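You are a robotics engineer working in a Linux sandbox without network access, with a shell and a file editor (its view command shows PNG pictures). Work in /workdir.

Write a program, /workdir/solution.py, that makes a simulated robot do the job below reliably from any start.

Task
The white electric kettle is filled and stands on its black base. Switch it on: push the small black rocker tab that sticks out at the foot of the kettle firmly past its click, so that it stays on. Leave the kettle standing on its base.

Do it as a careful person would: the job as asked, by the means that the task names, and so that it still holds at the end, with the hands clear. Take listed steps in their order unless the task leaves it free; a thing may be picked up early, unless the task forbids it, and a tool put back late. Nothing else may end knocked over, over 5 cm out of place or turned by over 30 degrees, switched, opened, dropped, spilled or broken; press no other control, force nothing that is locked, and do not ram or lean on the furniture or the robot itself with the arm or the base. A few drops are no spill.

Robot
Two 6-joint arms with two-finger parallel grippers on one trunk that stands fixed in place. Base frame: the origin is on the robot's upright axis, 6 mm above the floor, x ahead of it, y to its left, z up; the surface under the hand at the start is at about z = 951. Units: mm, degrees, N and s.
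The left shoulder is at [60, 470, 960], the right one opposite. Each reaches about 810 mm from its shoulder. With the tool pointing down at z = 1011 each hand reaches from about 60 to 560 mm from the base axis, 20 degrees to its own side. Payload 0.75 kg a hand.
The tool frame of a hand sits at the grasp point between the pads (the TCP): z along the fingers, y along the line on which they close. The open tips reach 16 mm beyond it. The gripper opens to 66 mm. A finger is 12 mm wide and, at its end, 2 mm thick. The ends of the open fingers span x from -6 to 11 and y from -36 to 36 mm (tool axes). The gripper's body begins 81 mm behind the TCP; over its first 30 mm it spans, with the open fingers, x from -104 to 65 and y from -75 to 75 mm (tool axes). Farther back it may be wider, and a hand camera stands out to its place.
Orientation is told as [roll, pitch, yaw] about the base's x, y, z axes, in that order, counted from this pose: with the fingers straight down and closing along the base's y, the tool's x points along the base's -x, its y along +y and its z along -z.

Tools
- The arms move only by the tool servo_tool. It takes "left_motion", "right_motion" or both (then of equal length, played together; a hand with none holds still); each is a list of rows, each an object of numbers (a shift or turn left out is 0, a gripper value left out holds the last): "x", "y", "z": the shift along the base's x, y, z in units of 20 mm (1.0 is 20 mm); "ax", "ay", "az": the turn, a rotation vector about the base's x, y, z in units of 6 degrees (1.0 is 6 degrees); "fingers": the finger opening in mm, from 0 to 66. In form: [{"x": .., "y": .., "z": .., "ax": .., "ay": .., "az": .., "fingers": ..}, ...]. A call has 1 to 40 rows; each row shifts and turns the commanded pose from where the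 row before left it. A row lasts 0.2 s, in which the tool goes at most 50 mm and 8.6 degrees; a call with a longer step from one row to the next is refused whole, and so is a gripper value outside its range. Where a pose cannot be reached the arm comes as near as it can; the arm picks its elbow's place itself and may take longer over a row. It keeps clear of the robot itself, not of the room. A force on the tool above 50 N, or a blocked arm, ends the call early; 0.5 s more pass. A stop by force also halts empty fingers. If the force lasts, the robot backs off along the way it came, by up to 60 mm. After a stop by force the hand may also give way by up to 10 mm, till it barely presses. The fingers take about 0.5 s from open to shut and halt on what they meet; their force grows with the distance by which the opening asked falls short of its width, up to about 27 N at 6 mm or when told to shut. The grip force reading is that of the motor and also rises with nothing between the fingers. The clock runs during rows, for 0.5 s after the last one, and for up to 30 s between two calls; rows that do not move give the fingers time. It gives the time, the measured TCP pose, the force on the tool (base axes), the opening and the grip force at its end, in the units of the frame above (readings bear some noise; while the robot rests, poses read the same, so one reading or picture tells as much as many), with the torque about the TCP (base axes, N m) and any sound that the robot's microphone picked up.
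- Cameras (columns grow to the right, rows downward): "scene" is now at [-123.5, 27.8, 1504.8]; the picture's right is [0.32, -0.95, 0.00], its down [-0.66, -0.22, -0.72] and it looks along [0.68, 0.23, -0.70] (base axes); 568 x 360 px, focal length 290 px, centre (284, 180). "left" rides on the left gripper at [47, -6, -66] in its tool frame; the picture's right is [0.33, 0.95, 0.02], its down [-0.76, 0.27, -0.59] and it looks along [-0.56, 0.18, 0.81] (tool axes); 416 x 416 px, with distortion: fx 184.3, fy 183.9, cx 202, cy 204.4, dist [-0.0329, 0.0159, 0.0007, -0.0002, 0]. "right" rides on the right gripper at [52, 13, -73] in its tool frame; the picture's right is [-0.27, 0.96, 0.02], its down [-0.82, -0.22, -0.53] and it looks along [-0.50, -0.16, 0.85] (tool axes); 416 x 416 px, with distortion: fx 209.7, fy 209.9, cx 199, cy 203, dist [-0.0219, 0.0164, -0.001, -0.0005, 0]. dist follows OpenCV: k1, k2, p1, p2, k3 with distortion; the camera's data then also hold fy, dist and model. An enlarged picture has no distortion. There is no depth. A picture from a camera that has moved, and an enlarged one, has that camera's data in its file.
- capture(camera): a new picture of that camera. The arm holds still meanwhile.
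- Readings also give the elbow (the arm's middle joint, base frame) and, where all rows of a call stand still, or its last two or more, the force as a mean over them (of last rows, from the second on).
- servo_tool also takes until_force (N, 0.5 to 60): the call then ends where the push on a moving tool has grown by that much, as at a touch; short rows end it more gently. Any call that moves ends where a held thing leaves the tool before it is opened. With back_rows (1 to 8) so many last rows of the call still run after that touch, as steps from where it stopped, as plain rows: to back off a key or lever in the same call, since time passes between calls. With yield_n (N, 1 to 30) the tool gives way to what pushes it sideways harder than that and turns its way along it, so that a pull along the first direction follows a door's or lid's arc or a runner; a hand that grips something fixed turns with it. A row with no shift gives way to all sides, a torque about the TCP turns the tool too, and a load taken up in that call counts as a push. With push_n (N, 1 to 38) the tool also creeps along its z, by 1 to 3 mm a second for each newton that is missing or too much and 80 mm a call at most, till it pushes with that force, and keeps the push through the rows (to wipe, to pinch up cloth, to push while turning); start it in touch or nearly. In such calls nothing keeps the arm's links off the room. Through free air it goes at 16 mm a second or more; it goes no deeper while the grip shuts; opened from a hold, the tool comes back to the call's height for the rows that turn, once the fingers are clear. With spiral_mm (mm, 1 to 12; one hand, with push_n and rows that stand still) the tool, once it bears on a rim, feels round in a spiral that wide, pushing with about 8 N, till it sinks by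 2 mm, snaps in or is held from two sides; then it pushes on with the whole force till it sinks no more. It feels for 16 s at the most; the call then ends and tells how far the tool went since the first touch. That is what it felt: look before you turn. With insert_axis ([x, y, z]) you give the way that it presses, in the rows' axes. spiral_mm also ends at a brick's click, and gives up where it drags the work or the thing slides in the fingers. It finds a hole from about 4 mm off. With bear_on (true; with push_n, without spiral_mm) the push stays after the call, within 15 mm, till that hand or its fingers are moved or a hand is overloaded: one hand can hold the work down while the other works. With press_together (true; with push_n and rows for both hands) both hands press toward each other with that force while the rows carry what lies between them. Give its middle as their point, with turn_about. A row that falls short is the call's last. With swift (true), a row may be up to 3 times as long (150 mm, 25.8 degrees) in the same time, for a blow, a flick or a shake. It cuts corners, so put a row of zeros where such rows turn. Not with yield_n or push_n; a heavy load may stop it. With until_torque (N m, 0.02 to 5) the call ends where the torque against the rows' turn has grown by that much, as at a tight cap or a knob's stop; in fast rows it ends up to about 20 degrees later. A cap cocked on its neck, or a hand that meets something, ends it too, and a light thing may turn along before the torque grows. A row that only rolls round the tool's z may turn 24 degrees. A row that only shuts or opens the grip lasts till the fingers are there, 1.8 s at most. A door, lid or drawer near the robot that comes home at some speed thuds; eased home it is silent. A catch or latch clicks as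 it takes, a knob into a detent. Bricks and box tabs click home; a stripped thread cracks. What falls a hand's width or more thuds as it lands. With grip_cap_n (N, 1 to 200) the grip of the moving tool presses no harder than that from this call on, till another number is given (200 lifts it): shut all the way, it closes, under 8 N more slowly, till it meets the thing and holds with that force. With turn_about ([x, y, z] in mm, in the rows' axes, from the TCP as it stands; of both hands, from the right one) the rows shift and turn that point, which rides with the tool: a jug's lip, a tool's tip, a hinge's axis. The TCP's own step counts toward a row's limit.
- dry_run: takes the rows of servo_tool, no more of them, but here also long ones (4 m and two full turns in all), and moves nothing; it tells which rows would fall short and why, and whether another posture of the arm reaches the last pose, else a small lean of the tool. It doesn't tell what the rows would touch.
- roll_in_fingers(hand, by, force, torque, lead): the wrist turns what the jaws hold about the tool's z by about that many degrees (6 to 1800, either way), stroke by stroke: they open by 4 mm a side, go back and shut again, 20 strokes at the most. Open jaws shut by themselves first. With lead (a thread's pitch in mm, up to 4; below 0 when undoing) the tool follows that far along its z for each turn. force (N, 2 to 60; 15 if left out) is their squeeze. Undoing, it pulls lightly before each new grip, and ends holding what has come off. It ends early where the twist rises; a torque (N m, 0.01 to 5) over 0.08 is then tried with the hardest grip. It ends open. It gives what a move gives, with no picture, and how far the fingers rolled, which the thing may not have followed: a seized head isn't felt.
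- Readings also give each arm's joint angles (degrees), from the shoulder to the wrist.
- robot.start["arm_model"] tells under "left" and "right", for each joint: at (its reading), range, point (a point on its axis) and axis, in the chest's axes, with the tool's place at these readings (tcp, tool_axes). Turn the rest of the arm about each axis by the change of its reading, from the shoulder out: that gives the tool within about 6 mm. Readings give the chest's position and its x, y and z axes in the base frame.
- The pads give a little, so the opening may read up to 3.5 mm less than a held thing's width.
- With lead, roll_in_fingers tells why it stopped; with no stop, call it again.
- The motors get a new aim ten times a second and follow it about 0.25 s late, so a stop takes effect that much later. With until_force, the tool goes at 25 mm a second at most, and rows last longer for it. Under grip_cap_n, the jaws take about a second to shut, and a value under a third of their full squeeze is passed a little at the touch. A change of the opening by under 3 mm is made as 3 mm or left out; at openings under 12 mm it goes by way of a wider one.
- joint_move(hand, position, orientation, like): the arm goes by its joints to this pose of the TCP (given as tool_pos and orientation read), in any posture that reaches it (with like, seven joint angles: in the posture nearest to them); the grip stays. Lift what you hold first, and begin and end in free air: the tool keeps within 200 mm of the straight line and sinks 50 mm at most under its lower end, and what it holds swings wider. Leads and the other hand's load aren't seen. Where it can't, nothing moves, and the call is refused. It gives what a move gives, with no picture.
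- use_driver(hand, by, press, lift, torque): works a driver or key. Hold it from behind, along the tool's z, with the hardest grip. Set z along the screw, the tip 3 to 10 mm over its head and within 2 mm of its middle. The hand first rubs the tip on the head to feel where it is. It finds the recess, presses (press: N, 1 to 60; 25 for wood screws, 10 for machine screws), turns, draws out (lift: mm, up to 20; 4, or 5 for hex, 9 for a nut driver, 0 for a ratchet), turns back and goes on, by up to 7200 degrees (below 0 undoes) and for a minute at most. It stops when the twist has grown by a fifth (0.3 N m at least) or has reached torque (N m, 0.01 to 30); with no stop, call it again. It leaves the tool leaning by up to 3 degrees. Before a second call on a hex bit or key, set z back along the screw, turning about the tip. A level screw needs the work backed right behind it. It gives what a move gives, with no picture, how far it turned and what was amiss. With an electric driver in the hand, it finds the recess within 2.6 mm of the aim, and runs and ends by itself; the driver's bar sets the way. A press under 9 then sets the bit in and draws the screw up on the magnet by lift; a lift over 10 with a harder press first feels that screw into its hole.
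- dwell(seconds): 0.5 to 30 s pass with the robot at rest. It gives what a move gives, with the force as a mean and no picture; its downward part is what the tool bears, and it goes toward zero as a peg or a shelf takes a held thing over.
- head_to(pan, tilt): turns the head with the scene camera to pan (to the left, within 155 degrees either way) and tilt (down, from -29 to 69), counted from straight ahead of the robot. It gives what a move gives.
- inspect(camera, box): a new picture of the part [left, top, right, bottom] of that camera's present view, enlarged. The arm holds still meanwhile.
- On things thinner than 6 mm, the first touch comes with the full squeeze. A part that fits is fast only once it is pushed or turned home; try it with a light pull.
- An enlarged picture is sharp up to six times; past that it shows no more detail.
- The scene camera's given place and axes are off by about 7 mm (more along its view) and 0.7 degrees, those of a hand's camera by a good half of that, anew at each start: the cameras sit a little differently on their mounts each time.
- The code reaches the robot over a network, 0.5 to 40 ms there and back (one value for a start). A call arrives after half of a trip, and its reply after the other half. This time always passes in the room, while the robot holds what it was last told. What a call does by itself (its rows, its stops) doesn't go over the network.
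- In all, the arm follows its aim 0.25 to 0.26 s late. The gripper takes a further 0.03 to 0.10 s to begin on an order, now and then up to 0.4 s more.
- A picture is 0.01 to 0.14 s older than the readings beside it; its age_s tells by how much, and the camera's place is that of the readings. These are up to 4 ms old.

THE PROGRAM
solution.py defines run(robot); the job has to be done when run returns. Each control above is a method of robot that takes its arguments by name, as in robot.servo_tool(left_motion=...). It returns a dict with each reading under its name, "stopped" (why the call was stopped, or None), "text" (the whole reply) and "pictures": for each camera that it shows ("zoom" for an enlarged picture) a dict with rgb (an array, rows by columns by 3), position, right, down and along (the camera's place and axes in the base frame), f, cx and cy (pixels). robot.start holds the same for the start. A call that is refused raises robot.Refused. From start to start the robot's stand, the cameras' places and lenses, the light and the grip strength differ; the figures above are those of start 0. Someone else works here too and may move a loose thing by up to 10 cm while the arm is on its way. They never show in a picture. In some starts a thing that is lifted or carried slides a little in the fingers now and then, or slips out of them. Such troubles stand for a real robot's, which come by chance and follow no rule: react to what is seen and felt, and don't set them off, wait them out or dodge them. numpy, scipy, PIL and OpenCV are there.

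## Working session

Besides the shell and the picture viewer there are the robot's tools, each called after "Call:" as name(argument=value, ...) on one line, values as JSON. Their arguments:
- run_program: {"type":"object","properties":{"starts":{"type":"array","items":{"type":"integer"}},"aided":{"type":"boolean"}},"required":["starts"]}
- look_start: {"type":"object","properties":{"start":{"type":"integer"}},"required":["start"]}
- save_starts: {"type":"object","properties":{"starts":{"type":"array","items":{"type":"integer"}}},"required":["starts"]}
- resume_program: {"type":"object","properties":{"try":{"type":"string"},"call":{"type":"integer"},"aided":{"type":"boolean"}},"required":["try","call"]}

Start 0 reads:
t: 0.0
left_tool_pos: [300.3, 470.7, 1157.6]
left_orientation: [0.0, 0.4, 0.0]
left_contact_force: [-0.6, -0.1, 0.8]
left_moment: [-0.04, 0.04, -0.03]
left_gripper_width: 66.1
left_gripper_force: 0.0
left_joint angles: [-0.1, -19.3, 0.0, 90.9, 0.0, 108.8, -0.2]
left_elbow: [17.3, 469.9, 1263.1]
right_tool_pos: [300.1, -470.1, 1157.9]
right_orientation: [0.1, 0.4, 0.1]
right_contact_force: [0.3, -0.7, 0.5]
right_moment: [-0.01, 0.07, 0.0]
right_gripper_width: 66.1
right_gripper_force: 0.1
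right_joint angles: [-0.1, -19.3, 0.0, 90.9, 0.1, 108.9, -0.2]
right_elbow: [17.1, -470.3, 1263.0]
chest position: [-0.0, -0.2, 960.1]
chest axes: [[1.0, 0.0, 0.0], [0.0, 1.0, 0.0], [0.0, 0.0, 1.0]]
head pan, tilt: [18.5, 44.0]
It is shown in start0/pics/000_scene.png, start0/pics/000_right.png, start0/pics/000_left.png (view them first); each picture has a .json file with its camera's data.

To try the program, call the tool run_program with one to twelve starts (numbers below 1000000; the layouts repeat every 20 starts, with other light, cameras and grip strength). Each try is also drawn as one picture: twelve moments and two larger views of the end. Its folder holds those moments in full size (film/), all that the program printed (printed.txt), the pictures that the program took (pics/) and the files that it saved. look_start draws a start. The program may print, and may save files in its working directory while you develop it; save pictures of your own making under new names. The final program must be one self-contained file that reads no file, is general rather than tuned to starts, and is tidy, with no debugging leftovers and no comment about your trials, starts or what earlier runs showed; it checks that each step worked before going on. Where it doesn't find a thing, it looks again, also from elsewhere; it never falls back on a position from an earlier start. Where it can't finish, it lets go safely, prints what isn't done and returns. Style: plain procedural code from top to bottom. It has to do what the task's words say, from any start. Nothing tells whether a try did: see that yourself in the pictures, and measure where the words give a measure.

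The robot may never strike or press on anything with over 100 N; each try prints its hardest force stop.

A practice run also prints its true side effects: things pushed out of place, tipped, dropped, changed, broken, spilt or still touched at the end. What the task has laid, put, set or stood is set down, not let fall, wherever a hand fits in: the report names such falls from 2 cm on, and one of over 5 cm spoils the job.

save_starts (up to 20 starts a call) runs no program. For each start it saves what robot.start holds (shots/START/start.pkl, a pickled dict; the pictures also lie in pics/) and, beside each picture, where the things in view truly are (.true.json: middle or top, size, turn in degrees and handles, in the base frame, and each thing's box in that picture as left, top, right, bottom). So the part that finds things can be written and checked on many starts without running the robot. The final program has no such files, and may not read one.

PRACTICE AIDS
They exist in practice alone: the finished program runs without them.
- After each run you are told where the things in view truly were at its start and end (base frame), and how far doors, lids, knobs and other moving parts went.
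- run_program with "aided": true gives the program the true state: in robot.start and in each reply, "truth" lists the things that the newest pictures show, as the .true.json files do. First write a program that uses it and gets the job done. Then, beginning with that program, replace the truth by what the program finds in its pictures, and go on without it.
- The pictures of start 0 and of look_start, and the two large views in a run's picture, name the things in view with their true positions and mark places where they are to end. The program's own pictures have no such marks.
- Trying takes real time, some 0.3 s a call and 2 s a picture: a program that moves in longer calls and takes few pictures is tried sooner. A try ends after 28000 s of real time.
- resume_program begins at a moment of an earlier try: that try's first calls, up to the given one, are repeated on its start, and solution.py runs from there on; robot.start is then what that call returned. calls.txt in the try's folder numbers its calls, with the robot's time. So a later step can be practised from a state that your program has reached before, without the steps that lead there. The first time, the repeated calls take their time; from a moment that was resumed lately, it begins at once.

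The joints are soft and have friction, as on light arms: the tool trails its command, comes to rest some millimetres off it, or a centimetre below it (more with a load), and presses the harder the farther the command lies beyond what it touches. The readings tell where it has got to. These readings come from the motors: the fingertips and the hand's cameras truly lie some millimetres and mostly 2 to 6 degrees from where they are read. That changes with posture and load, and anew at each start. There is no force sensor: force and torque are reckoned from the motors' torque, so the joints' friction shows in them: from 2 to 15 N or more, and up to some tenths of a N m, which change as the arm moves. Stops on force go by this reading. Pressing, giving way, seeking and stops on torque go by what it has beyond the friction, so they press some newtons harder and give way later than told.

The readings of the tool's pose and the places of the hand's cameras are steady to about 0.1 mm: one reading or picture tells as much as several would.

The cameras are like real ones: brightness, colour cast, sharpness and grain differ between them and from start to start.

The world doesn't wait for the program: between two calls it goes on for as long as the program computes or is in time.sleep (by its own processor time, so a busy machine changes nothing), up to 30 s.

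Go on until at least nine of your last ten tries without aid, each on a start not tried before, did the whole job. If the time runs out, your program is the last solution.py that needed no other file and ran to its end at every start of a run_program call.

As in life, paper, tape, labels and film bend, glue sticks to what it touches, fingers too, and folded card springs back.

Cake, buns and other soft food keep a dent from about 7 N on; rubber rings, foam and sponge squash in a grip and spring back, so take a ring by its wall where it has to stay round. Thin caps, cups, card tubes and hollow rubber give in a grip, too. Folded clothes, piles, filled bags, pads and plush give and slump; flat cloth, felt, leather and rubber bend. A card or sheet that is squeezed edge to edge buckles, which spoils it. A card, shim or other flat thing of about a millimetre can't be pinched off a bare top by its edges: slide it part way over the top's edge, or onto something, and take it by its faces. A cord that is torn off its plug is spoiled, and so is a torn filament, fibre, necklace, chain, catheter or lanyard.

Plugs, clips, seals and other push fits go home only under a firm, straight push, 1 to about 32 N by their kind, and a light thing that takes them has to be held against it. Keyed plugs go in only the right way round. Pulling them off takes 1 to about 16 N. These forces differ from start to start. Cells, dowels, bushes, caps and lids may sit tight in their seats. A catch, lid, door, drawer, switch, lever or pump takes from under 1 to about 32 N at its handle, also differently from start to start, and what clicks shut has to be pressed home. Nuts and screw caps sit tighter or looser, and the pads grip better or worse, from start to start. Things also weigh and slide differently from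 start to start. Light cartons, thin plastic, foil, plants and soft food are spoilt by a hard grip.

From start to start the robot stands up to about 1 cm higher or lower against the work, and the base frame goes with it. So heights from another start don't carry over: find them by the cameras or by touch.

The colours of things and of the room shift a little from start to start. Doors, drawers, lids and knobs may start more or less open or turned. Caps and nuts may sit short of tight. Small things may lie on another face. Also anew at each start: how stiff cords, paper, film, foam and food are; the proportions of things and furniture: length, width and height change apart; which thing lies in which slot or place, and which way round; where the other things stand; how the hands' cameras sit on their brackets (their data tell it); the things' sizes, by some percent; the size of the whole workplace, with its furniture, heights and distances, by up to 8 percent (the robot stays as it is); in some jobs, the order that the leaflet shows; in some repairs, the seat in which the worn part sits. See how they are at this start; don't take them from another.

```bash
cd /workdir; ls -laR . | head -50; for f in start0/pics/*.json; do echo $f; cat $f; echo; done; nproc; python3 -c "import cv2,scipy,numpy,sys;print(cv2.__version__,scipy.__version__,numpy.__version__,sys.version)"; pip list 2>/dev/null
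```

```text
.:
total 16
drwxr-xr-x  4 agent agent 4096 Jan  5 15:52 .
drwxr-xr-x 22 root  root  4096 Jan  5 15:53 ..
drwxr-xr-x  2 agent agent 4096 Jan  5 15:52 pics
drwxr-xr-x  3 agent agent 4096 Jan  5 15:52 start0

./pics:
total 8
drwxr-xr-x 2 agent agent 4096 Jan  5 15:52 .
drwxr-xr-x 4 agent agent 4096 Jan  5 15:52 ..

./start0:
total 12
drwxr-xr-x 3 agent agent 4096 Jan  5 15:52 .
drwxr-xr-x 4 agent agent 4096 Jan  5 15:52 ..
drwxr-xr-x 2 agent agent 4096 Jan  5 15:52 pics

./start0/pics:
total 652
drwxr-xr-x 2 agent agent   4096 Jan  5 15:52 .
drwxr-xr-x 3 agent agent   4096 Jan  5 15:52 ..
-rw-r--r-- 1 agent agent    274 Jan  1  1970 000_left.json
-rw-r--r-- 1 agent agent 160837 Jan  1  1970 000_left.png
-rw-r--r-- 1 agent agent    278 Jan  1  1970 000_right.json
-rw-r--r-- 1 agent agent 226696 Jan  1  1970 000_right.png
-rw-r--r-- 1 agent agent    196 Jan  1  1970 000_scene.json
-rw-r--r-- 1 agent agent 252273 Jan  1  1970 000_scene.png
start0/pics/000_left.json
{"position": [253.1, 465.5, 1224.6], "right": [-0.3261, 0.9451, -0.0186], "down": [0.7651, 0.2754, 0.582], "along": [0.5552, 0.1755, -0.8129], "f": 184.3, "cx": 202.0, "cy": 204.4, "fy": 183.9, "dist": [-0.0329, 0.0159, 0.0007, -0.0002, 0], "model": "radial", "age_s": 0.03}
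start0/pics/000_right.json
{"position": [247.3, -457.9, 1232.0], "right": [0.2715, 0.9623, -0.0182], "down": [0.8239, -0.2226, 0.5212], "along": [0.4975, -0.1566, -0.8532], "f": 209.7, "cx": 199.0, "cy": 203.0, "fy": 209.9, "dist": [-0.0219, 0.0164, -0.001, -0.0005, 0], "model": "radial", "age_s": 0.019}
start0/pics/000_scene.json
{"position": [-123.5, 27.8, 1504.8], "right": [0.3168, -0.9485, 0.0], "down": [-0.6593, -0.2202, -0.7189], "along": [0.6819, 0.2278, -0.6951], "f": 289.5, "cx": 284.0, "cy": 180.0, "age_s": 0.032}
2
4.12.0 1.16.1 2.3.5 3.13.15 (main, Aug  5 2026, 12:25:43) [GCC 15.3.0]
```

View /workdir/start0/pics/000_scene.png

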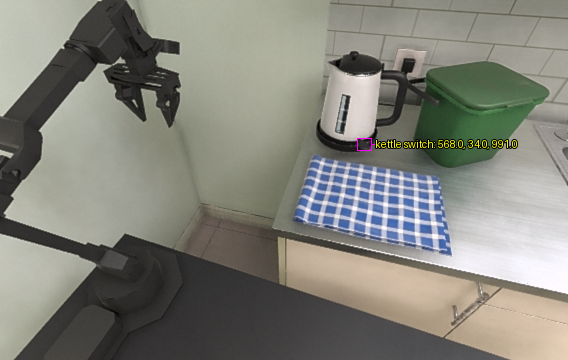

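View /workdir/start0/pics/000_left.png

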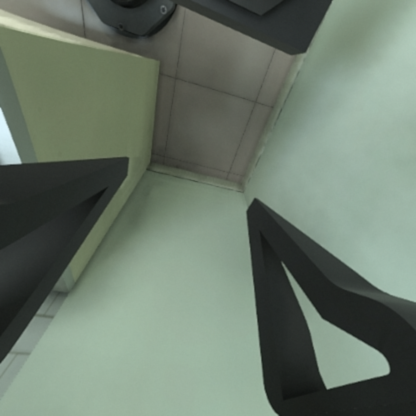

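View /workdir/start0/pics/000_right.png

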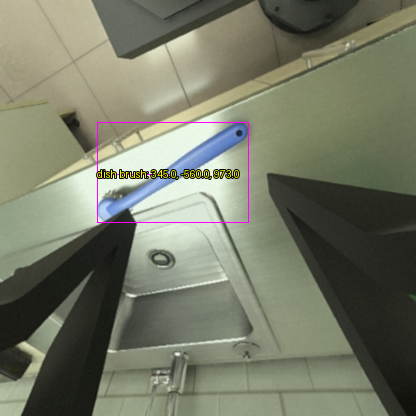

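Call:
save_starts(starts=[0,1,2,3,4,5,6,7,8,9,10,11,12,13,14,15,16,17,18,19])

```text
shots/0: start.pkl, pics/000_scene.true.json, pics/000_right.true.json, pics/000_left.true.json
shots/1: start.pkl, pics/000_scene.true.json, pics/000_right.true.json, pics/000_left.true.json
shots/2: start.pkl, pics/000_scene.true.json, pics/000_right.true.json, pics/000_left.true.json
shots/3: start.pkl, pics/000_scene.true.json, pics/000_right.true.json, pics/000_left.true.json
shots/4: start.pkl, pics/000_scene.true.json, pics/000_right.true.json, pics/000_left.true.json
shots/5: start.pkl, pics/000_scene.true.json, pics/000_right.true.json, pics/000_left.true.json
shots/6: start.pkl, pics/000_scene.true.json, pics/000_right.true.json, pics/000_left.true.json
shots/7: start.pkl, pics/000_scene.true.json, pics/000_right.true.json, pics/000_left.true.json
shots/8: start.pkl, pics/000_scene.true.json, pics/000_right.true.json, pics/000_left.true.json
shots/9: start.pkl, pics/000_scene.true.json, pics/000_right.true.json, pics/000_left.true.json
shots/10: start.pkl, pics/000_scene.true.json, pics/000_right.true.json, pics/000_left.true.json
shots/11: start.pkl, pics/000_scene.true.json, pics/000_right.true.json, pics/000_left.true.json
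shots/12: start.pkl, pics/000_scene.true.json, pics/000_right.true.json, pics/000_left.true.json
shots/13: start.pkl, pics/000_scene.true.json, pics/000_right.true.json, pics/000_left.true.json
shots/14: start.pkl, pics/000_scene.true.json, pics/000_right.true.json, pics/000_left.true.json
shots/15: start.pkl, pics/000_scene.true.json, pics/000_right.true.json, pics/000_left.true.json
shots/16: start.pkl, pics/000_scene.true.json, pics/000_right.true.json, pics/000_left.true.json
shots/17: start.pkl, pics/000_scene.true.json, pics/000_right.true.json, pics/000_left.true.json
shots/18: start.pkl, pics/000_scene.true.json, pics/000_right.true.json, pics/000_left.true.json
shots/19: start.pkl, pics/000_scene.true.json, pics/000_right.true.json, pics/000_left.true.json
```

```bash
cd /workdir; ls -R shots/0; cat shots/0/pics/*.true.json; python3 -c "
import pickle
s=pickle.load(open('shots/0/start.pkl','rb'))
for k,v in s.items():
    if k!='pictures': print(k,':',v)
    else:
        for c,p in v.items(): print(c,{a:(b if a!='rgb' else b.shape) for a,b in p.items()})
"
for i in $(seq 0 19); do echo $i; cat shots/$i/pics/000_scene.true.json; echo; done
python3 -c "
import pickle,numpy as np,cv2
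ims=[]
for i in range(20):
    s=pickle.load(open(f'shots/{i}/start.pkl','rb'))
    im=s['pictures']['scene']['rgb'][:,:,::-1].copy()
    cv2.putText(im,str(i),(5,25),0,0.8,(0,0,255),2)
    ims.append(im)
for k in range(2):
    a=ims[k*10:k*10+10]+[ims[0]*0]*2
    cv2.imwrite(f'pics/m{k}.png',np.vstack([np.hstack(a[r*3:r*3+3]) for r in range(4)]))
"
```

```text
shots/0:
pics
start.pkl

shots/0/pics:
000_left.json
000_left.png
000_left.true.json
000_right.json
000_right.png
000_right.true.json
000_scene.json
000_scene.png
000_scene.true.json
{"time_s": 0.0, "things": [{"name": "kettle switch", "centre": [568.0, 34.0, 991.0], "handles": [[563.0, 31.0, 995.0]], "moves": "turns", "axis": [0.55, -0.83, 0.0], "pivot": [602.0, 56.0, 991.0], "now": 0.0, "shut_open": [0.0, 14.0]}, {"name": "dish brush", "centre": [345.0, -560.0, 973.0], "size": [247.0, 49.0, 44.0], "yaw": -77.0, "tilt": 0, "foot_top_z": [951.0, 994.0], "handles": [[329.0, -497.0, 965.0]]}]}{"time_s": 0.0, "things": [{"name": "kettle switch", "centre": [568.0, 34.0, 991.0], "handles": [[563.0, 31.0, 995.0]], "moves": "turns", "axis": [0.55, -0.83, 0.0], "pivot": [602.0, 56.0, 991.0], "now": 0.0, "shut_open": [0.0, 14.0]}, {"name": "dish brush", "centre": [345.0, -560.0, 973.0], "size": [247.0, 49.0, 44.0], "yaw": -77.0, "tilt": 0, "foot_top_z": [951.0, 994.0], "handles": [[329.0, -497.0, 965.0]], "box": [97, 122, 248, 222]}]}{"time_s": 0.0, "things": [{"name": "kettle switch", "centre": [568.0, 34.0, 991.0], "handles": [[563.0, 31.0, 995.0]], "moves": "turns", "axis": [0.55, -0.83, 0.0], "pivot": [602.0, 56.0, 991.0], "now": 0.0, "shut_open": [0.0, 14.0], "box": [357, 138, 371, 150]}, {"name": "dish brush", "centre": [345.0, -560.0, 973.0], "size": [247.0, 49.0, 44.0], "yaw": -77.0, "tilt": 0, "foot_top_z": [951.0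, 994.0], "handles": [[329.0, -497.0, 965.0]]}]}stopped : None
text : t: 0.0
left_tool_pos: [300.3, 470.7, 1157.6]
left_orientation: [0.0, 0.4, 0.0]
left_contact_force: [-0.6, -0.1, 0.8]
left_moment: [-0.04, 0.04, -0.03]
left_gripper_width: 66.1
left_gripper_force: 0.0
left_joint angles: [-0.1, -19.3, 0.0, 90.9, 0.0, 108.8, -0.2]
left_elbow: [17.3, 469.9, 1263.1]
right_tool_pos: [300.1, -470.1, 1157.9]
right_orientation: [0.1, 0.4, 0.1]
right_contact_force: [0.3, -0.7, 0.5]
right_moment: [-0.01, 0.07, 0.0]
right_gripper_width: 66.1
right_gripper_force: 0.1
right_joint angles: [-0.1, -19.3, 0.0, 90.9, 0.1, 108.9, -0.2]
right_elbow: [17.1, -470.3, 1263.0]
chest position: [-0.0, -0.2, 960.1]
chest axes: [[1.0, 0.0, 0.0], [0.0, 1.0, 0.0], [0.0, 0.0, 1.0]]
head pan, tilt: [18.5, 44.0]
t : 0.0
left_tool_pos : [300.3, 470.7, 1157.6]
left_orientation : [0.0, 0.4, 0.0]
left_contact_force : [-0.6, -0.1, 0.8]
left_moment : [-0.04, 0.04, -0.03]
left_gripper_width : 66.1
left_gripper_force : 0.0
left_joint angles : [-0.1, -19.3, 0.0, 90.9, 0.0, 108.8, -0.2]
left_elbow : [17.3, 469.9, 1263.1]
right_tool_pos : [300.1, -470.1, 1157.9]
right_orientation : [0.1, 0.4, 0.1]
right_contact_force : [0.3, -0.7, 0.5]
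right_moment : [-0.01, 0.07, 0.0]
right_gripper_width : 66.1
right_gripper_force : 0.1
right_joint angles : [-0.1, -19.3, 0.0, 90.9, 0.1, 108.9, -0.2]
right_elbow : [17.1, -470.3, 1263.0]
chest position : [-0.0, -0.2, 960.1]
chest axes : [[1.0, 0.0, 0.0], [0.0, 1.0, 0.0], [0.0, 0.0, 1.0]]
head pan, tilt : [18.5, 44.0]
scene {'position': array([-123.5,   27.8, 1504.8]), 'right': array([ 0.3168, -0.9485,  0.    ]), 'down': array([-0.6593, -0.2202, -0.7189]), 'along': array([ 0.6819,  0.2278, -0.6951]), 'f': 289.5, 'cx': 284.0, 'cy': 180.0, 'age_s': 0.032, 'rgb': (360, 568, 3)}
right {'position': array([ 247.3, -457.9, 1232. ]), 'right': array([ 0.2715,  0.9623, -0.0182]), 'down': array([ 0.8239, -0.2226,  0.5212]), 'along': array([ 0.4975, -0.1566, -0.8532]), 'f': 209.7, 'cx': 199.0, 'cy': 203.0, 'fy': 209.9, 'dist': array([-0.0219,  0.0164, -0.001 , -0.0005,  0.    ]), 'model': 'radial', 'age_s': 0.019, 'rgb': (416, 416, 3)}
left {'position': array([ 253.1,  465.5, 1224.6]), 'right': array([-0.3261,  0.9451, -0.0186]), 'down': array([0.7651, 0.2754, 0.582 ]), 'along': array([ 0.5552,  0.1755, -0.8129]), 'f': 184.3, 'cx': 202.0, 'cy': 204.4, 'fy': 183.9, 'dist': array([-0.0329,  0.0159,  0.0007, -0.0002,  0.    ]), 'model': 'radial', 'age_s': 0.03, 'rgb': (416, 416, 3)}
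arm_model : {'left': {'at': [-0.15, -19.28, 0.0, 90.94, -0.03, 108.79, -0.21], 'range': [[-175.0, 175.0], [-104.0, 70.0], [0.0, 0.0], [2.0, 178.0], [-175.0, 175.0], [-105.0, 126.0], [-175.0, 175.0]], 'point': [[60.0, 470.0, -48.0], [60.0, 470.0, 0.0], [60.0, 470.0, 0.0], [17.2, 469.9, 302.8], [207.0, 470.4, 365.8], [301.9, 470.6, 397.2], [301.1, 470.7, 292.5]], 'axis': [[0.0, 0.0, -1.0], [-0.0026, 1.0, 0.0], [0.0, 0.0, 0.0], [-0.0026, 1.0, 0.0], [-0.9492, -0.0025, -0.3147], [-0.0027, 1.0, 0.0004], [0.0079, -0.0004, 1.0]], 'slides': [False, False, False, False, False, False, False], 'tcp': [300.4, 470.7, 197.5], 'tool_axes': [[-1.0, 0.0001, 0.0071], [0.0001, 1.0, 0.0004], [-0.0071, 0.0004, -1.0]]}, 'right': {'at': [-0.13, -19.35, 0.0, 90.91, 0.14, 108.87, -0.23], 'range': [[-175.0, 175.0], [-104.0, 70.0], [0.0, 0.0], [2.0, 178.0], [-175.0, 175.0], [-105.0, 126.0], [-175.0, 175.0]], 'point': [[60.0, -470.0, -48.1], [60.0, -470.0, 0.0], [60.0, -470.0, 0.0], [16.8, -469.9, 302.8], [206.5, -470.3, 366.0], [301.4, -470.6, 397.7], [300.6, -470.3, 292.9]], 'axis': [[0.0, 0.0, 1.0], [0.0024, 1.0, 0.0], [0.0, 0.0, 0.0], [0.0024, 1.0, 0.0], [0.9487, -0.0022, 0.3162], [0.0016, 1.0, 0.0024], [-0.0075, 0.0024, -1.0]], 'slides': [False, False, False, False, False, False, False], 'tcp': [300.0, -470.1, 197.9], 'tool_axes': [[-1.0, -0.0016, 0.0067], [-0.0016, 1.0, 0.0024], [-0.0067, 0.0024, -1.0]]}}
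0
{"time_s": 0.0, "things": [{"name": "kettle switch", "centre": [568.0, 34.0, 991.0], "handles": [[563.0, 31.0, 995.0]], "moves": "turns", "axis": [0.55, -0.83, 0.0], "pivot": [602.0, 56.0, 991.0], "now": 0.0, "shut_open": [0.0, 14.0], "box": [357, 138, 371, 150]}, {"name": "dish brush", "centre": [345.0, -560.0, 973.0], "size": [247.0, 49.0, 44.0], "yaw": -77.0, "tilt": 0, "foot_top_z": [951.0, 994.0], "handles": [[329.0, -497.0, 965.0]]}]}
1
{"time_s": 0.0, "things": [{"name": "kettle switch", "centre": [577.0, -27.0, 986.0], "handles": [[573.0, -29.0, 990.0]], "moves": "turns", "axis": [0.47, -0.89, 0.0], "pivot": [614.0, -8.0, 986.0], "now": 0.0, "shut_open": [0.0, 14.0], "box": [279, 227, 289, 236]}, {"name": "dish brush", "centre": [319.0, -581.0, 965.0], "size": [261.0, 52.0, 38.0], "yaw": -108.0, "tilt": 4, "foot_top_z": [944.0, 986.0], "handles": [[339.0, -516.0, 959.0]], "box": [421, 281, 528, 313]}]}
2
{"time_s": 0.0, "things": [{"name": "kettle switch", "centre": [514.0, -39.0, 913.0], "handles": [[509.0, -41.0, 917.0]], "moves": "turns", "axis": [0.42, -0.91, 0.0], "pivot": [547.0, -23.0, 913.0], "now": 0.0, "shut_open": [0.0, 14.0], "box": [256, 142, 266, 152]}, {"name": "tea towel", "centre": [363.0, -58.0, 880.0], "corners": [[462.0, -222.0, 878.0], [488.0, 90.0, 878.0], [271.0, 107.0, 879.0], [241.0, -208.0, 878.0]], "top_z": 893.0, "own_corners": [[241.0, -208.0, 878.0], [246.0, -207.0, 880.0], [245.0, -200.0, 881.0], [246.0, -195.0, 883.0]], "lies_open": 0.26, "box": [222, 158, 328, 218]}, {"name": "kettle lid", "centre": [610.0, 2.0, 1082.0], "handles": [[611.0, 18.0, 1105.0]], "moves": "turns", "axis": [1.0, -0.08, 0.0], "pivot": [605.0, -53.0, 1082.0], "now": -0.0, "shut_open": [0.0, 82.0], "box": [227, 81, 260, 101]}, {"name": "kettle", "centre":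 [607.0, -24.0, 986.0], "size": [209.0, 149.0, 187.0], "yaw": -95.0, "tilt": 0, "foot_top_z": [892.0, 1080.0], "handles": [[600.0, -113.0, 1001.0]], "box": [217, 87, 281, 149]}, {"name": "food waste caddy lid", "centre": [642.0, -308.0, 1078.0], "handles": [[569.0, -250.0, 1076.0]], "moves": "turns", "axis": [0.63, 0.78, 0.0], "pivot": [712.0, -365.0, 1072.0], "now": -0.0, "shut_open": [0.0, 108.0], "box": [316, 65, 345, 98]}, {"name": "kettle base", "centre": [610.0, 6.0, 888.0], "size": [172.0, 172.0, 22.0], "yaw": -95.0, "tilt": 0, "foot_top_z": [877.0, 899.0], "box": [226, 131, 270, 155]}]}
3
{"time_s": 0.0, "things": [{"name": "kettle switch", "centre": [577.0, -5.0, 927.0], "handles": [[572.0, -7.0, 931.0]], "moves": "turns", "axis": [0.52, -0.85, 0.0], "pivot": [609.0, 15.0, 927.0], "now": 0.0, "shut_open": [0.0, 14.0], "box": [219, 134, 230, 141]}, {"name": "tea towel", "centre": [426.0, -40.0, 892.0], "corners": [[544.0, -195.0, 891.0], [537.0, 124.0, 890.0], [315.0, 118.0, 891.0], [319.0, -205.0, 890.0]], "top_z": 906.0, "own_corners": [[319.0, -205.0, 890.0], [323.0, -203.0, 892.0], [322.0, -197.0, 893.0], [322.0, -192.0, 896.0]], "lies_open": 0.26, "box": [194, 141, 296, 206]}, {"name": "kettle lid", "centre": [670.0, 48.0, 1099.0], "handles": [[669.0, 64.0, 1122.0]], "moves": "turns", "axis": [1.0, 0.02, 0.0], "pivot": [671.0, -8.0, 1099.0], "now": -0.0, "shut_open": [0.0, 82.0], "box": [183, 77, 215, 95]}]}
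4
{"time_s": 0.0, "things": [{"name": "kettle switch", "centre": [533.0, -132.0, 880.0], "handles": [[529.0, -134.0, 884.0]], "moves": "turns", "axis": [0.42, -0.91, 0.0], "pivot": [566.0, -116.0, 880.0], "now": 0.0, "shut_open": [0.0, 14.0], "box": [349, 158, 357, 167]}, {"name": "tea towel", "centre": [388.0, -149.0, 847.0], "corners": [[483.0, -307.0, 846.0], [509.0, -7.0, 845.0], [299.0, 10.0, 847.0], [270.0, -293.0, 846.0]], "top_z": 860.0, "own_corners": [[270.0, -293.0, 846.0], [275.0, -292.0, 847.0], [274.0, -286.0, 849.0], [275.0, -282.0, 851.0]], "lies_open": 0.26, "box": [309, 168, 398, 235]}, {"name": "food waste caddy lid", "centre": [654.0, -392.0, 1020.0], "handles": [[570.0, -407.0, 1018.0]], "moves": "turns", "axis": [-0.17, 0.98, 0.0], "pivot": [735.0, -378.0, 1014.0], "now": -0.0, "shut_open": [0.0, 108.0], "box": [404, 113, 467, 143]}, {"name": "kettle lid", "centre": [626.0, -92.0, 1043.0], "handles": [[627.0, -76.0, 1064.0]], "moves": "turns", "axis": [1.0, -0.09, 0.0], "pivot": [621.0, -145.0, 1043.0], "now": -0.0, "shut_open": [0.0, 82.0], "box": [341, 106, 370, 123]}, {"name": "food waste caddy", "centre": [655.0, -392.0, 929.0], "size": [185.0, 163.0, 168.0], "yaw": -80.0, "tilt": 0, "foot_top_z": [845.0, 1013.0], "box": [392, 119, 463, 172]}, {"name": "kettle", "centre": [623.0, -117.0, 950.0], "size": [202.0, 144.0, 180.0], "yaw": -95.0, "tilt": 0, "foot_top_z": [860.0, 1040.0], "handles": [[616.0, -203.0, 964.0]], "box": [328, 108, 383, 162]}, {"name": "dish brush", "centre": [276.0, -603.0, 863.0], "size": [224.0, 45.0, 36.0], "yaw": -95.0, "tilt": 4, "foot_top_z": [843.0, 883.0], "handles": [[280.0, -544.0, 857.0]], "box": [461, 241, 551, 271]}, {"name": "food waste caddy handle", "centre": [734.0, -378.0, 982.0], "handles": [[762.0, -373.0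, 980.0]], "moves": "turns", "axis": [0.17, -0.98, 0.0], "pivot": [655.0, -392.0, 988.0], "now": -94.0, "shut_open": [-94.0, 94.0], "box": [394, 117, 405, 134]}, {"name": "kettle base", "centre": [626.0, -88.0, 856.0], "size": [165.0, 165.0, 21.0], "yaw": -95.0, "tilt": 0, "foot_top_z": [845.0, 866.0], "box": [325, 151, 362, 166]}]}
5
{"time_s": 0.0, "things": [{"name": "kettle switch", "centre": [549.0, -96.0, 904.0], "handles": [[545.0, -97.0, 908.0]], "moves": "turns", "axis": [0.4, -0.92, 0.0], "pivot": [583.0, -81.0, 904.0], "now": 0.0, "shut_open": [0.0, 14.0], "box": [249, 165, 259, 174]}, {"name": "tea towel", "centre": [400.0, -109.0, 871.0], "corners": [[492.0, -274.0, 869.0], [528.0, 33.0, 869.0], [314.0, 57.0, 870.0], [275.0, -254.0, 869.0]], "top_z": 884.0, "own_corners": [[275.0, -254.0, 869.0], [279.0, -253.0, 871.0], [279.0, -246.0, 872.0], [280.0, -242.0, 874.0]], "lies_open": 0.26, "box": [220, 177, 320, 237]}, {"name": "kettle lid", "centre": [646.0, -57.0, 1071.0], "handles": [[647.0, -42.0, 1094.0]], "moves": "turns", "axis": [0.99, -0.11, 0.0], "pivot": [639.0, -112.0, 1071.0], "now": -0.0, "shut_open": [0.0, 82.0], "box": [221, 112, 251, 129]}, {"name": "food waste caddy lid", "centre": [645.0, -335.0, 1066.0], "handles": [[546.0, -334.0, 1064.0]], "moves": "turns", "axis": [0.01, 1.0, 0.0], "pivot": [740.0, -335.0, 1060.0], "now": -0.0, "shut_open": [0.0, 108.0], "box": [278, 98, 341, 123]}, {"name": "kettle", "centre": [642.0, -83.0, 976.0], "size": [207.0, 147.0, 185.0], "yaw": -97.0, "tilt": 0, "foot_top_z": [884.0, 1069.0], "handles": [[632.0, -171.0, 990.0]], "box": [211, 116, 269, 173]}, {"name": "food waste caddy", "centre": [646.0, -335.0, 963.0], "size": [214.0, 188.0, 190.0], "yaw": -90.0, "tilt": 0, "foot_top_z": [868.0, 1058.0], "box":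 [277, 110, 340, 165]}, {"name": "kettle base", "centre": [645.0, -54.0, 879.0], "size": [170.0, 170.0, 22.0], "yaw": -97.0, "tilt": 0, "foot_top_z": [868.0, 890.0], "box": [219, 155, 261, 178]}]}
6
{"time_s": 0.0, "things": [{"name": "kettle switch", "centre": [574.0, 36.0, 987.0], "handles": [[569.0, 33.0, 991.0]], "moves": "turns", "axis": [0.54, -0.84, 0.0], "pivot": [608.0, 58.0, 987.0], "now": 0.0, "shut_open": [0.0, 14.0], "box": [346, 146, 357, 156]}, {"name": "dish brush", "centre": [419.0, -541.0, 969.0], "size": [245.0, 49.0, 44.0], "yaw": -135.0, "tilt": 0, "foot_top_z": [948.0, 991.0], "handles": [[463.0, -496.0, 962.0]], "box": [513, 211, 568, 245]}]}
7
{"time_s": 0.0, "things": [{"name": "kettle switch", "centre": [574.0, 36.0, 1015.0], "handles": [[570.0, 33.0, 1019.0]], "moves": "turns", "axis": [0.57, -0.82, 0.0], "pivot": [608.0, 59.0, 1015.0], "now": 0.0, "shut_open": [0.0, 14.0], "box": [217, 148, 230, 157]}, {"name": "dish brush", "centre": [420.0, -552.0, 995.0], "size": [281.0, 56.0, 41.0], "yaw": -115.0, "tilt": 0, "foot_top_z": [974.0, 1016.0], "handles": [[450.0, -486.0, 988.0]], "box": [357, 156, 445, 174]}]}
8
{"time_s": 0.0, "things": [{"name": "kettle switch", "centre": [583.0, -11.0, 929.0], "handles": [[579.0, -14.0, 933.0]], "moves": "turns", "axis": [0.57, -0.82, 0.0], "pivot": [615.0, 10.0, 929.0], "now": 0.0, "shut_open": [0.0, 14.0], "box": [368, 183, 379, 193]}, {"name": "tea towel", "centre": [436.0, -56.0, 895.0], "corners": [[562.0, -203.0, 893.0], [536.0, 115.0, 892.0], [315.0, 95.0, 894.0], [339.0, -227.0, 893.0]], "top_z": 908.0, "own_corners": [[339.0, -227.0, 893.0], [343.0, -225.0, 895.0], [341.0, -218.0, 896.0], [341.0, -214.0, 898.0]], "lies_open": 0.26, "box": [322, 195, 445, 280]}, {"name": "kettle lid", "centre": [673.0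, 47.0, 1101.0], "handles": [[671.0, 63.0, 1124.0]], "moves": "turns", "axis": [1.0, 0.08, 0.0], "pivot": [678.0, -9.0, 1101.0], "now": -0.0, "shut_open": [0.0, 82.0], "box": [356, 121, 390, 139]}, {"name": "kettle", "centre": [675.0, 20.0, 1003.0], "size": [213.0, 152.0, 191.0], "yaw": -85.0, "tilt": 0, "foot_top_z": [908.0, 1098.0], "handles": [[683.0, -71.0, 1018.0]], "box": [339, 133, 408, 188]}]}
9
{"time_s": 0.0, "things": [{"name": "kettle switch", "centre": [572.0, -106.0, 987.0], "handles": [[568.0, -109.0, 991.0]], "moves": "turns", "axis": [0.44, -0.9, 0.0], "pivot": [609.0, -89.0, 987.0], "now": 0.0, "shut_open": [0.0, 14.0], "box": [343, 164, 356, 175]}, {"name": "dish brush", "centre": [278.0, -656.0, 968.0], "size": [259.0, 52.0, 40.0], "yaw": -85.0, "tilt": 4, "foot_top_z": [946.0, 989.0], "handles": [[271.0, -589.0, 961.0]], "box": [545, 278, 568, 290]}, {"name": "tea towel", "centre": [409.0, -129.0, 950.0], "corners": [[519.0, -305.0, 949.0], [542.0, 34.0, 948.0], [306.0, 48.0, 949.0], [280.0, -294.0, 949.0]], "top_z": 965.0, "own_corners": [[280.0, -294.0, 949.0], [285.0, -293.0, 950.0], [284.0, -286.0, 952.0], [285.0, -281.0, 954.0]], "lies_open": 0.26, "box": [292, 180, 434, 266]}, {"name": "food waste caddy lid", "centre": [724.0, -413.0, 1160.0], "handles": [[638.0, -456.0, 1158.0]], "moves": "turns", "axis": [-0.44, 0.9, 0.0], "pivot": [806.0, -373.0, 1153.0], "now": -0.0, "shut_open": [0.0, 108.0], "box": [415, 90, 505, 124]}, {"name": "food waste caddy", "centre": [725.0, -413.0, 1050.0], "size": [207.0, 182.0, 204.0], "yaw": -64.0, "tilt": 0, "foot_top_z": [948.0, 1152.0], "box": [404, 102, 502, 176]}]}
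10
{"time_s": 0.0, "things": [{"name": "kettle switch", "centre": [501.0, 9.0, 980.0], "handles": [[497.0, 7.0, 984.0]], "moves": "turns", "axis": [0.57, -0.82, 0.0], "pivot": [534.0, 32.0, 980.0], "now": 0.0, "shut_open": [0.0, 14.0], "box": [326, 153, 338, 164]}, {"name": "dish brush", "centre": [309.0, -614.0, 961.0], "size": [237.0, 47.0, 39.0], "yaw": -90.0, "tilt": 0, "foot_top_z": [941.0, 980.0], "handles": [[308.0, -553.0, 954.0]], "box": [515, 246, 568, 261]}, {"name": "food waste caddy lid", "centre": [697.0, -255.0, 1143.0], "handles": [[595.0, -282.0, 1141.0]], "moves": "turns", "axis": [-0.26, 0.97, 0.0], "pivot": [794.0, -230.0, 1137.0], "now": -0.0, "shut_open": [0.0, 108.0], "box": [386, 85, 473, 117]}]}
11
{"time_s": 0.0, "things": [{"name": "kettle switch", "centre": [571.0, -54.0, 1002.0], "handles": [[566.0, -56.0, 1006.0]], "moves": "turns", "axis": [0.47, -0.88, 0.0], "pivot": [608.0, -34.0, 1002.0], "now": 0.0, "shut_open": [0.0, 14.0], "box": [287, 140, 301, 151]}, {"name": "dish brush", "centre": [326.0, -623.0, 983.0], "size": [260.0, 52.0, 43.0], "yaw": -116.0, "tilt": 0, "foot_top_z": [961.0, 1004.0], "handles": [[355.0, -562.0, 975.0]], "box": [462, 194, 568, 234]}, {"name": "food waste caddy lid", "centre": [710.0, -372.0, 1176.0], "handles": [[632.0, -311.0, 1174.0]], "moves": "turns", "axis": [0.61, 0.79, 0.0], "pivot": [785.0, -430.0, 1170.0], "now": -0.0, "shut_open": [0.0, 108.0], "box": [356, 57, 440, 93]}, {"name": "food waste caddy", "centre": [711.0, -372.0, 1065.0], "size": [214.0, 188.0, 207.0], "yaw": -128.0, "tilt": 0, "foot_top_z": [961.0, 1168.0], "box": [352, 75, 438, 148]}, {"name": "tea towel", "centre": [405.0, -82.0, 964.0], "corners": [[523.0, -259.0, 962.0], [536.0, 89.0, 962.0], [293.0, 96.0, 963.0], [277.0, -255.0, 962.0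]], "top_z": 979.0, "own_corners": [[277.0, -255.0, 962.0], [282.0, -254.0, 964.0], [281.0, -247.0, 965.0], [281.0, -241.0, 968.0]], "lies_open": 0.26, "box": [238, 162, 382, 231]}]}
12
{"time_s": 0.0, "things": [{"name": "kettle switch", "centre": [547.0, -27.0, 891.0], "handles": [[543.0, -29.0, 895.0]], "moves": "turns", "axis": [0.43, -0.9, 0.0], "pivot": [580.0, -11.0, 891.0], "now": 0.0, "shut_open": [0.0, 14.0], "box": [232, 233, 242, 242]}, {"name": "tea towel", "centre": [399.0, -47.0, 858.0], "corners": [[498.0, -207.0, 856.0], [521.0, 100.0, 856.0], [307.0, 115.0, 857.0], [281.0, -196.0, 856.0]], "top_z": 870.0, "own_corners": [[281.0, -196.0, 856.0], [285.0, -195.0, 857.0], [284.0, -188.0, 859.0], [285.0, -184.0, 861.0]], "lies_open": 0.26, "box": [197, 244, 302, 315]}, {"name": "kettle lid", "centre": [642.0, 15.0, 1057.0], "handles": [[643.0, 30.0, 1079.0]], "moves": "turns", "axis": [1.0, -0.07, 0.0], "pivot": [637.0, -40.0, 1057.0], "now": -0.0, "shut_open": [0.0, 82.0], "box": [206, 182, 234, 199]}, {"name": "kettle", "centre": [640.0, -11.0, 962.0], "size": [206.0, 147.0, 184.0], "yaw": -94.0, "tilt": 0, "foot_top_z": [870.0, 1054.0], "handles": [[633.0, -99.0, 977.0]], "box": [196, 187, 255, 241]}]}
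13
{"time_s": 0.0, "things": [{"name": "kettle switch", "centre": [506.0, -79.0, 900.0], "handles": [[501.0, -81.0, 904.0]], "moves": "turns", "axis": [0.5, -0.87, 0.0], "pivot": [538.0, -61.0, 900.0], "now": 0.0, "shut_open": [0.0, 14.0], "box": [220, 146, 232, 154]}, {"name": "tea towel", "centre": [359.0, -110.0, 867.0], "corners": [[469.0, -263.0, 865.0], [470.0, 47.0, 865.0], [255.0, 46.0, 866.0], [251.0, -267.0, 865.0]], "top_z": 880.0, "own_corners": [[251.0, -267.0, 865.0], [256.0, -265.0, 867.0], [254.0, -259.0, 868.0], [255.0, -254.0, 870.0]], "lies_open": 0.26, "box": [196, 149, 305, 227]}, {"name": "kettle lid", "centre": [597.0, -30.0, 1067.0], "handles": [[597.0, -15.0, 1089.0]], "moves": "turns", "axis": [1.0, 0.0, 0.0], "pivot": [597.0, -85.0, 1067.0], "now": -0.0, "shut_open": [0.0, 82.0], "box": [178, 89, 213, 110]}, {"name": "food waste caddy lid", "centre": [626.0, -307.0, 1037.0], "handles": [[543.0, -352.0, 1035.0]], "moves": "turns", "axis": [-0.48, 0.88, 0.0], "pivot": [705.0, -264.0, 1032.0], "now": -0.0, "shut_open": [0.0, 108.0], "box": [239, 67, 305, 105]}, {"name": "kettle", "centre": [597.0, -57.0, 972.0], "size": [207.0, 147.0, 185.0], "yaw": -90.0, "tilt": 0, "foot_top_z": [879.0, 1064.0], "handles": [[597.0, -145.0, 986.0]], "box": [168, 94, 239, 157]}, {"name": "food waste caddy", "centre": [626.0, -307.0, 947.0], "size": [203.0, 179.0, 166.0], "yaw": -61.0, "tilt": 0, "foot_top_z": [864.0, 1030.0], "box": [244, 85, 304, 138]}, {"name": "kettle base", "centre": [597.0, -27.0, 875.0], "size": [169.0, 169.0, 22.0], "yaw": -90.0, "tilt": 0, "foot_top_z": [864.0, 886.0], "box": [185, 133, 232, 162]}, {"name": "food waste caddy handle", "centre": [704.0, -264.0, 1000.0], "handles": [[731.0, -249.0, 998.0]], "moves": "turns", "axis": [0.48, -0.88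, 0.0], "pivot": [626.0, -307.0, 1006.0], "now": -94.0, "shut_open": [-94.0, 94.0]}]}
14
{"time_s": 0.0, "things": [{"name": "kettle switch", "centre": [495.0, 65.0, 907.0], "handles": [[491.0, 62.0, 911.0]], "moves": "turns", "axis": [0.6, -0.8, 0.0], "pivot": [525.0, 87.0, 907.0], "now": 0.0, "shut_open": [0.0, 14.0], "box": [331, 130, 343, 142]}, {"name": "tea towel", "centre": [351.0, 17.0, 874.0], "corners": [[480.0, -124.0, 872.0], [444.0, 187.0, 872.0], [228.0, 161.0, 873.0], [261.0, -154.0, 872.0]], "top_z": 887.0, "own_corners": [[261.0, -154.0, 872.0], [266.0, -152.0, 874.0], [264.0, -146.0, 875.0], [263.0, -141.0, 877.0]], "lies_open": 0.26, "box": [277, 148, 407, 233]}, {"name": "kettle lid", "centre": [581.0, 125.0, 1077.0], "handles": [[579.0, 141.0, 1099.0]], "moves": "turns", "axis": [0.99, 0.12, 0.0], "pivot": [587.0, 70.0, 1077.0], "now": -0.0, "shut_open": [0.0, 82.0], "box": [315, 54, 353, 78]}, {"name": "kettle", "centre": [584.0, 99.0, 980.0], "size": [209.0, 149.0, 187.0], "yaw": -83.0, "tilt": 0, "foot_top_z": [886.0, 1074.0], "handles": [[594.0, 10.0, 995.0]], "box": [299, 63, 370, 137]}, {"name": "food waste caddy lid", "centre": [631.0, -175.0, 1066.0], "handles": [[573.0, -245.0, 1064.0]], "moves": "turns", "axis": [-0.77, 0.64, 0.0], "pivot": [687.0, -108.0, 1060.0], "now": -0.0, "shut_open": [0.0, 108.0], "box": [401, 64, 476, 100]}, {"name": "kettle base", "centre": [580.0, 129.0, 882.0], "size": [172.0, 172.0, 22.0], "yaw": -83.0, "tilt": 0, "foot_top_z": [871.0, 893.0], "box": [295, 111, 350, 143]}, {"name": "food waste caddy", "centre": [631.0, -174.0, 965.0], "size": [196.0, 172.0, 187.0], "yaw": -40.0, "tilt": 0, "foot_top_z": [871.0, 1058.0], "box": [389, 81, 476, 154]}, {"name": "food waste caddy handle", "centre": [686.0, -109.0, 1024.0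], "handles": [[705.0, -86.0, 1022.0]], "moves": "turns", "axis": [0.77, -0.64, 0.0], "pivot": [631.0, -174.0, 1031.0], "now": -94.0, "shut_open": [-94.0, 94.0]}]}
15
{"time_s": 0.0, "things": [{"name": "kettle switch", "centre": [597.0, -44.0, 1010.0], "handles": [[592.0, -46.0, 1014.0]], "moves": "turns", "axis": [0.4, -0.92, 0.0], "pivot": [636.0, -27.0, 1010.0], "now": 0.0, "shut_open": [0.0, 14.0], "box": [265, 220, 275, 229]}, {"name": "dish brush", "centre": [283.0, -580.0, 989.0], "size": [248.0, 50.0, 40.0], "yaw": -100.0, "tilt": 0, "foot_top_z": [969.0, 1009.0], "handles": [[293.0, -517.0, 983.0]], "box": [414, 275, 506, 295]}, {"name": "food waste caddy lid", "centre": [698.0, -313.0, 1171.0], "handles": [[636.0, -225.0, 1169.0]], "moves": "turns", "axis": [0.82, 0.58, 0.0], "pivot": [757.0, -398.0, 1164.0], "now": -0.0, "shut_open": [0.0, 108.0], "box": [299, 162, 367, 191]}, {"name": "food waste caddy", "centre": [699.0, -314.0, 1066.0], "size": [233.0, 205.0, 194.0], "yaw": -145.0, "tilt": 0, "foot_top_z": [969.0, 1163.0], "box": [299, 174, 366, 230]}]}
16
{"time_s": 0.0, "things": [{"name": "kettle switch", "centre": [515.0, -6.0, 990.0], "handles": [[511.0, -9.0, 994.0]], "moves": "turns", "axis": [0.56, -0.83, 0.0], "pivot": [549.0, 16.0, 990.0], "now": 0.0, "shut_open": [0.0, 14.0], "box": [294, 176, 307, 187]}, {"name": "dish brush", "centre": [310.0, -580.0, 971.0], "size": [247.0, 49.0, 41.0], "yaw": -81.0, "tilt": 0, "foot_top_z": [950.0, 991.0], "handles": [[299.0, -517.0, 964.0]], "box": [472, 237, 568, 260]}, {"name": "food waste caddy lid", "centre": [696.0, -281.0, 1171.0], "handles": [[602.0, -312.0, 1168.0]], "moves": "turns", "axis": [-0.31, 0.95, 0.0], "pivot": [787.0, -251.0, 1164.0], "now": -0.0, "shut_open": [0.0, 108.0], "box": [348, 97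, 429, 127]}]}
17
{"time_s": 0.0, "things": [{"name": "kettle switch", "centre": [578.0, 46.0, 1019.0], "handles": [[573.0, 44.0, 1023.0]], "moves": "turns", "axis": [0.49, -0.87, 0.0], "pivot": [615.0, 67.0, 1019.0], "now": 0.0, "shut_open": [0.0, 14.0], "box": [302, 173, 315, 184]}, {"name": "dish brush", "centre": [308.0, -533.0, 1001.0], "size": [280.0, 56.0, 45.0], "yaw": -84.0, "tilt": 0, "foot_top_z": [978.0, 1023.0], "handles": [[300.0, -461.0, 993.0]], "box": [505, 284, 568, 299]}]}
18
{"time_s": 0.0, "things": [{"name": "kettle switch", "centre": [553.0, 34.0, 879.0], "handles": [[549.0, 31.0, 882.0]], "moves": "turns", "axis": [0.59, -0.81, 0.0], "pivot": [582.0, 55.0, 879.0], "now": 0.0, "shut_open": [0.0, 14.0], "box": [346, 240, 356, 250]}, {"name": "tea towel", "centre": [414.0, -11.0, 846.0], "corners": [[537.0, -148.0, 844.0], [505.0, 152.0, 844.0], [296.0, 128.0, 845.0], [326.0, -175.0, 844.0]], "top_z": 859.0, "own_corners": [[326.0, -175.0, 844.0], [330.0, -173.0, 846.0], [329.0, -167.0, 847.0], [328.0, -163.0, 849.0]], "lies_open": 0.26, "box": [304, 252, 417, 337]}, {"name": "kettle lid", "centre": [636.0, 92.0, 1041.0], "handles": [[634.0, 106.0, 1063.0]], "moves": "turns", "axis": [0.99, 0.11, 0.0], "pivot": [642.0, 38.0, 1041.0], "now": -0.0, "shut_open": [0.0, 82.0], "box": [333, 186, 361, 203]}, {"name": "kettle", "centre": [639.0, 66.0, 948.0], "size": [202.0, 144.0, 180.0], "yaw": -84.0, "tilt": 0, "foot_top_z": [858.0, 1039.0], "handles": [[648.0, -20.0, 962.0]], "box": [321, 190, 378, 245]}, {"name": "food waste caddy lid", "centre": [680.0, -193.0, 1036.0], "handles": [[610.0, -256.0, 1034.0]], "moves": "turns", "axis": [-0.67, 0.75, 0.0], "pivot": [747.0, -134.0, 1030.0], "now": -0.0, "shut_open": [0.0, 108.0], "box": [393, 189, 454, 229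]}]}
19
{"time_s": 0.0, "things": [{"name": "kettle switch", "centre": [589.0, -25.0, 975.0], "handles": [[585.0, -27.0, 979.0]], "moves": "turns", "axis": [0.47, -0.88, 0.0], "pivot": [625.0, -6.0, 975.0], "now": 0.0, "shut_open": [0.0, 14.0], "box": [361, 152, 373, 164]}, {"name": "dish brush", "centre": [313.0, -630.0, 956.0], "size": [278.0, 56.0, 40.0], "yaw": -84.0, "tilt": 0, "foot_top_z": [936.0, 976.0], "handles": [[305.0, -558.0, 949.0]]}]}
```

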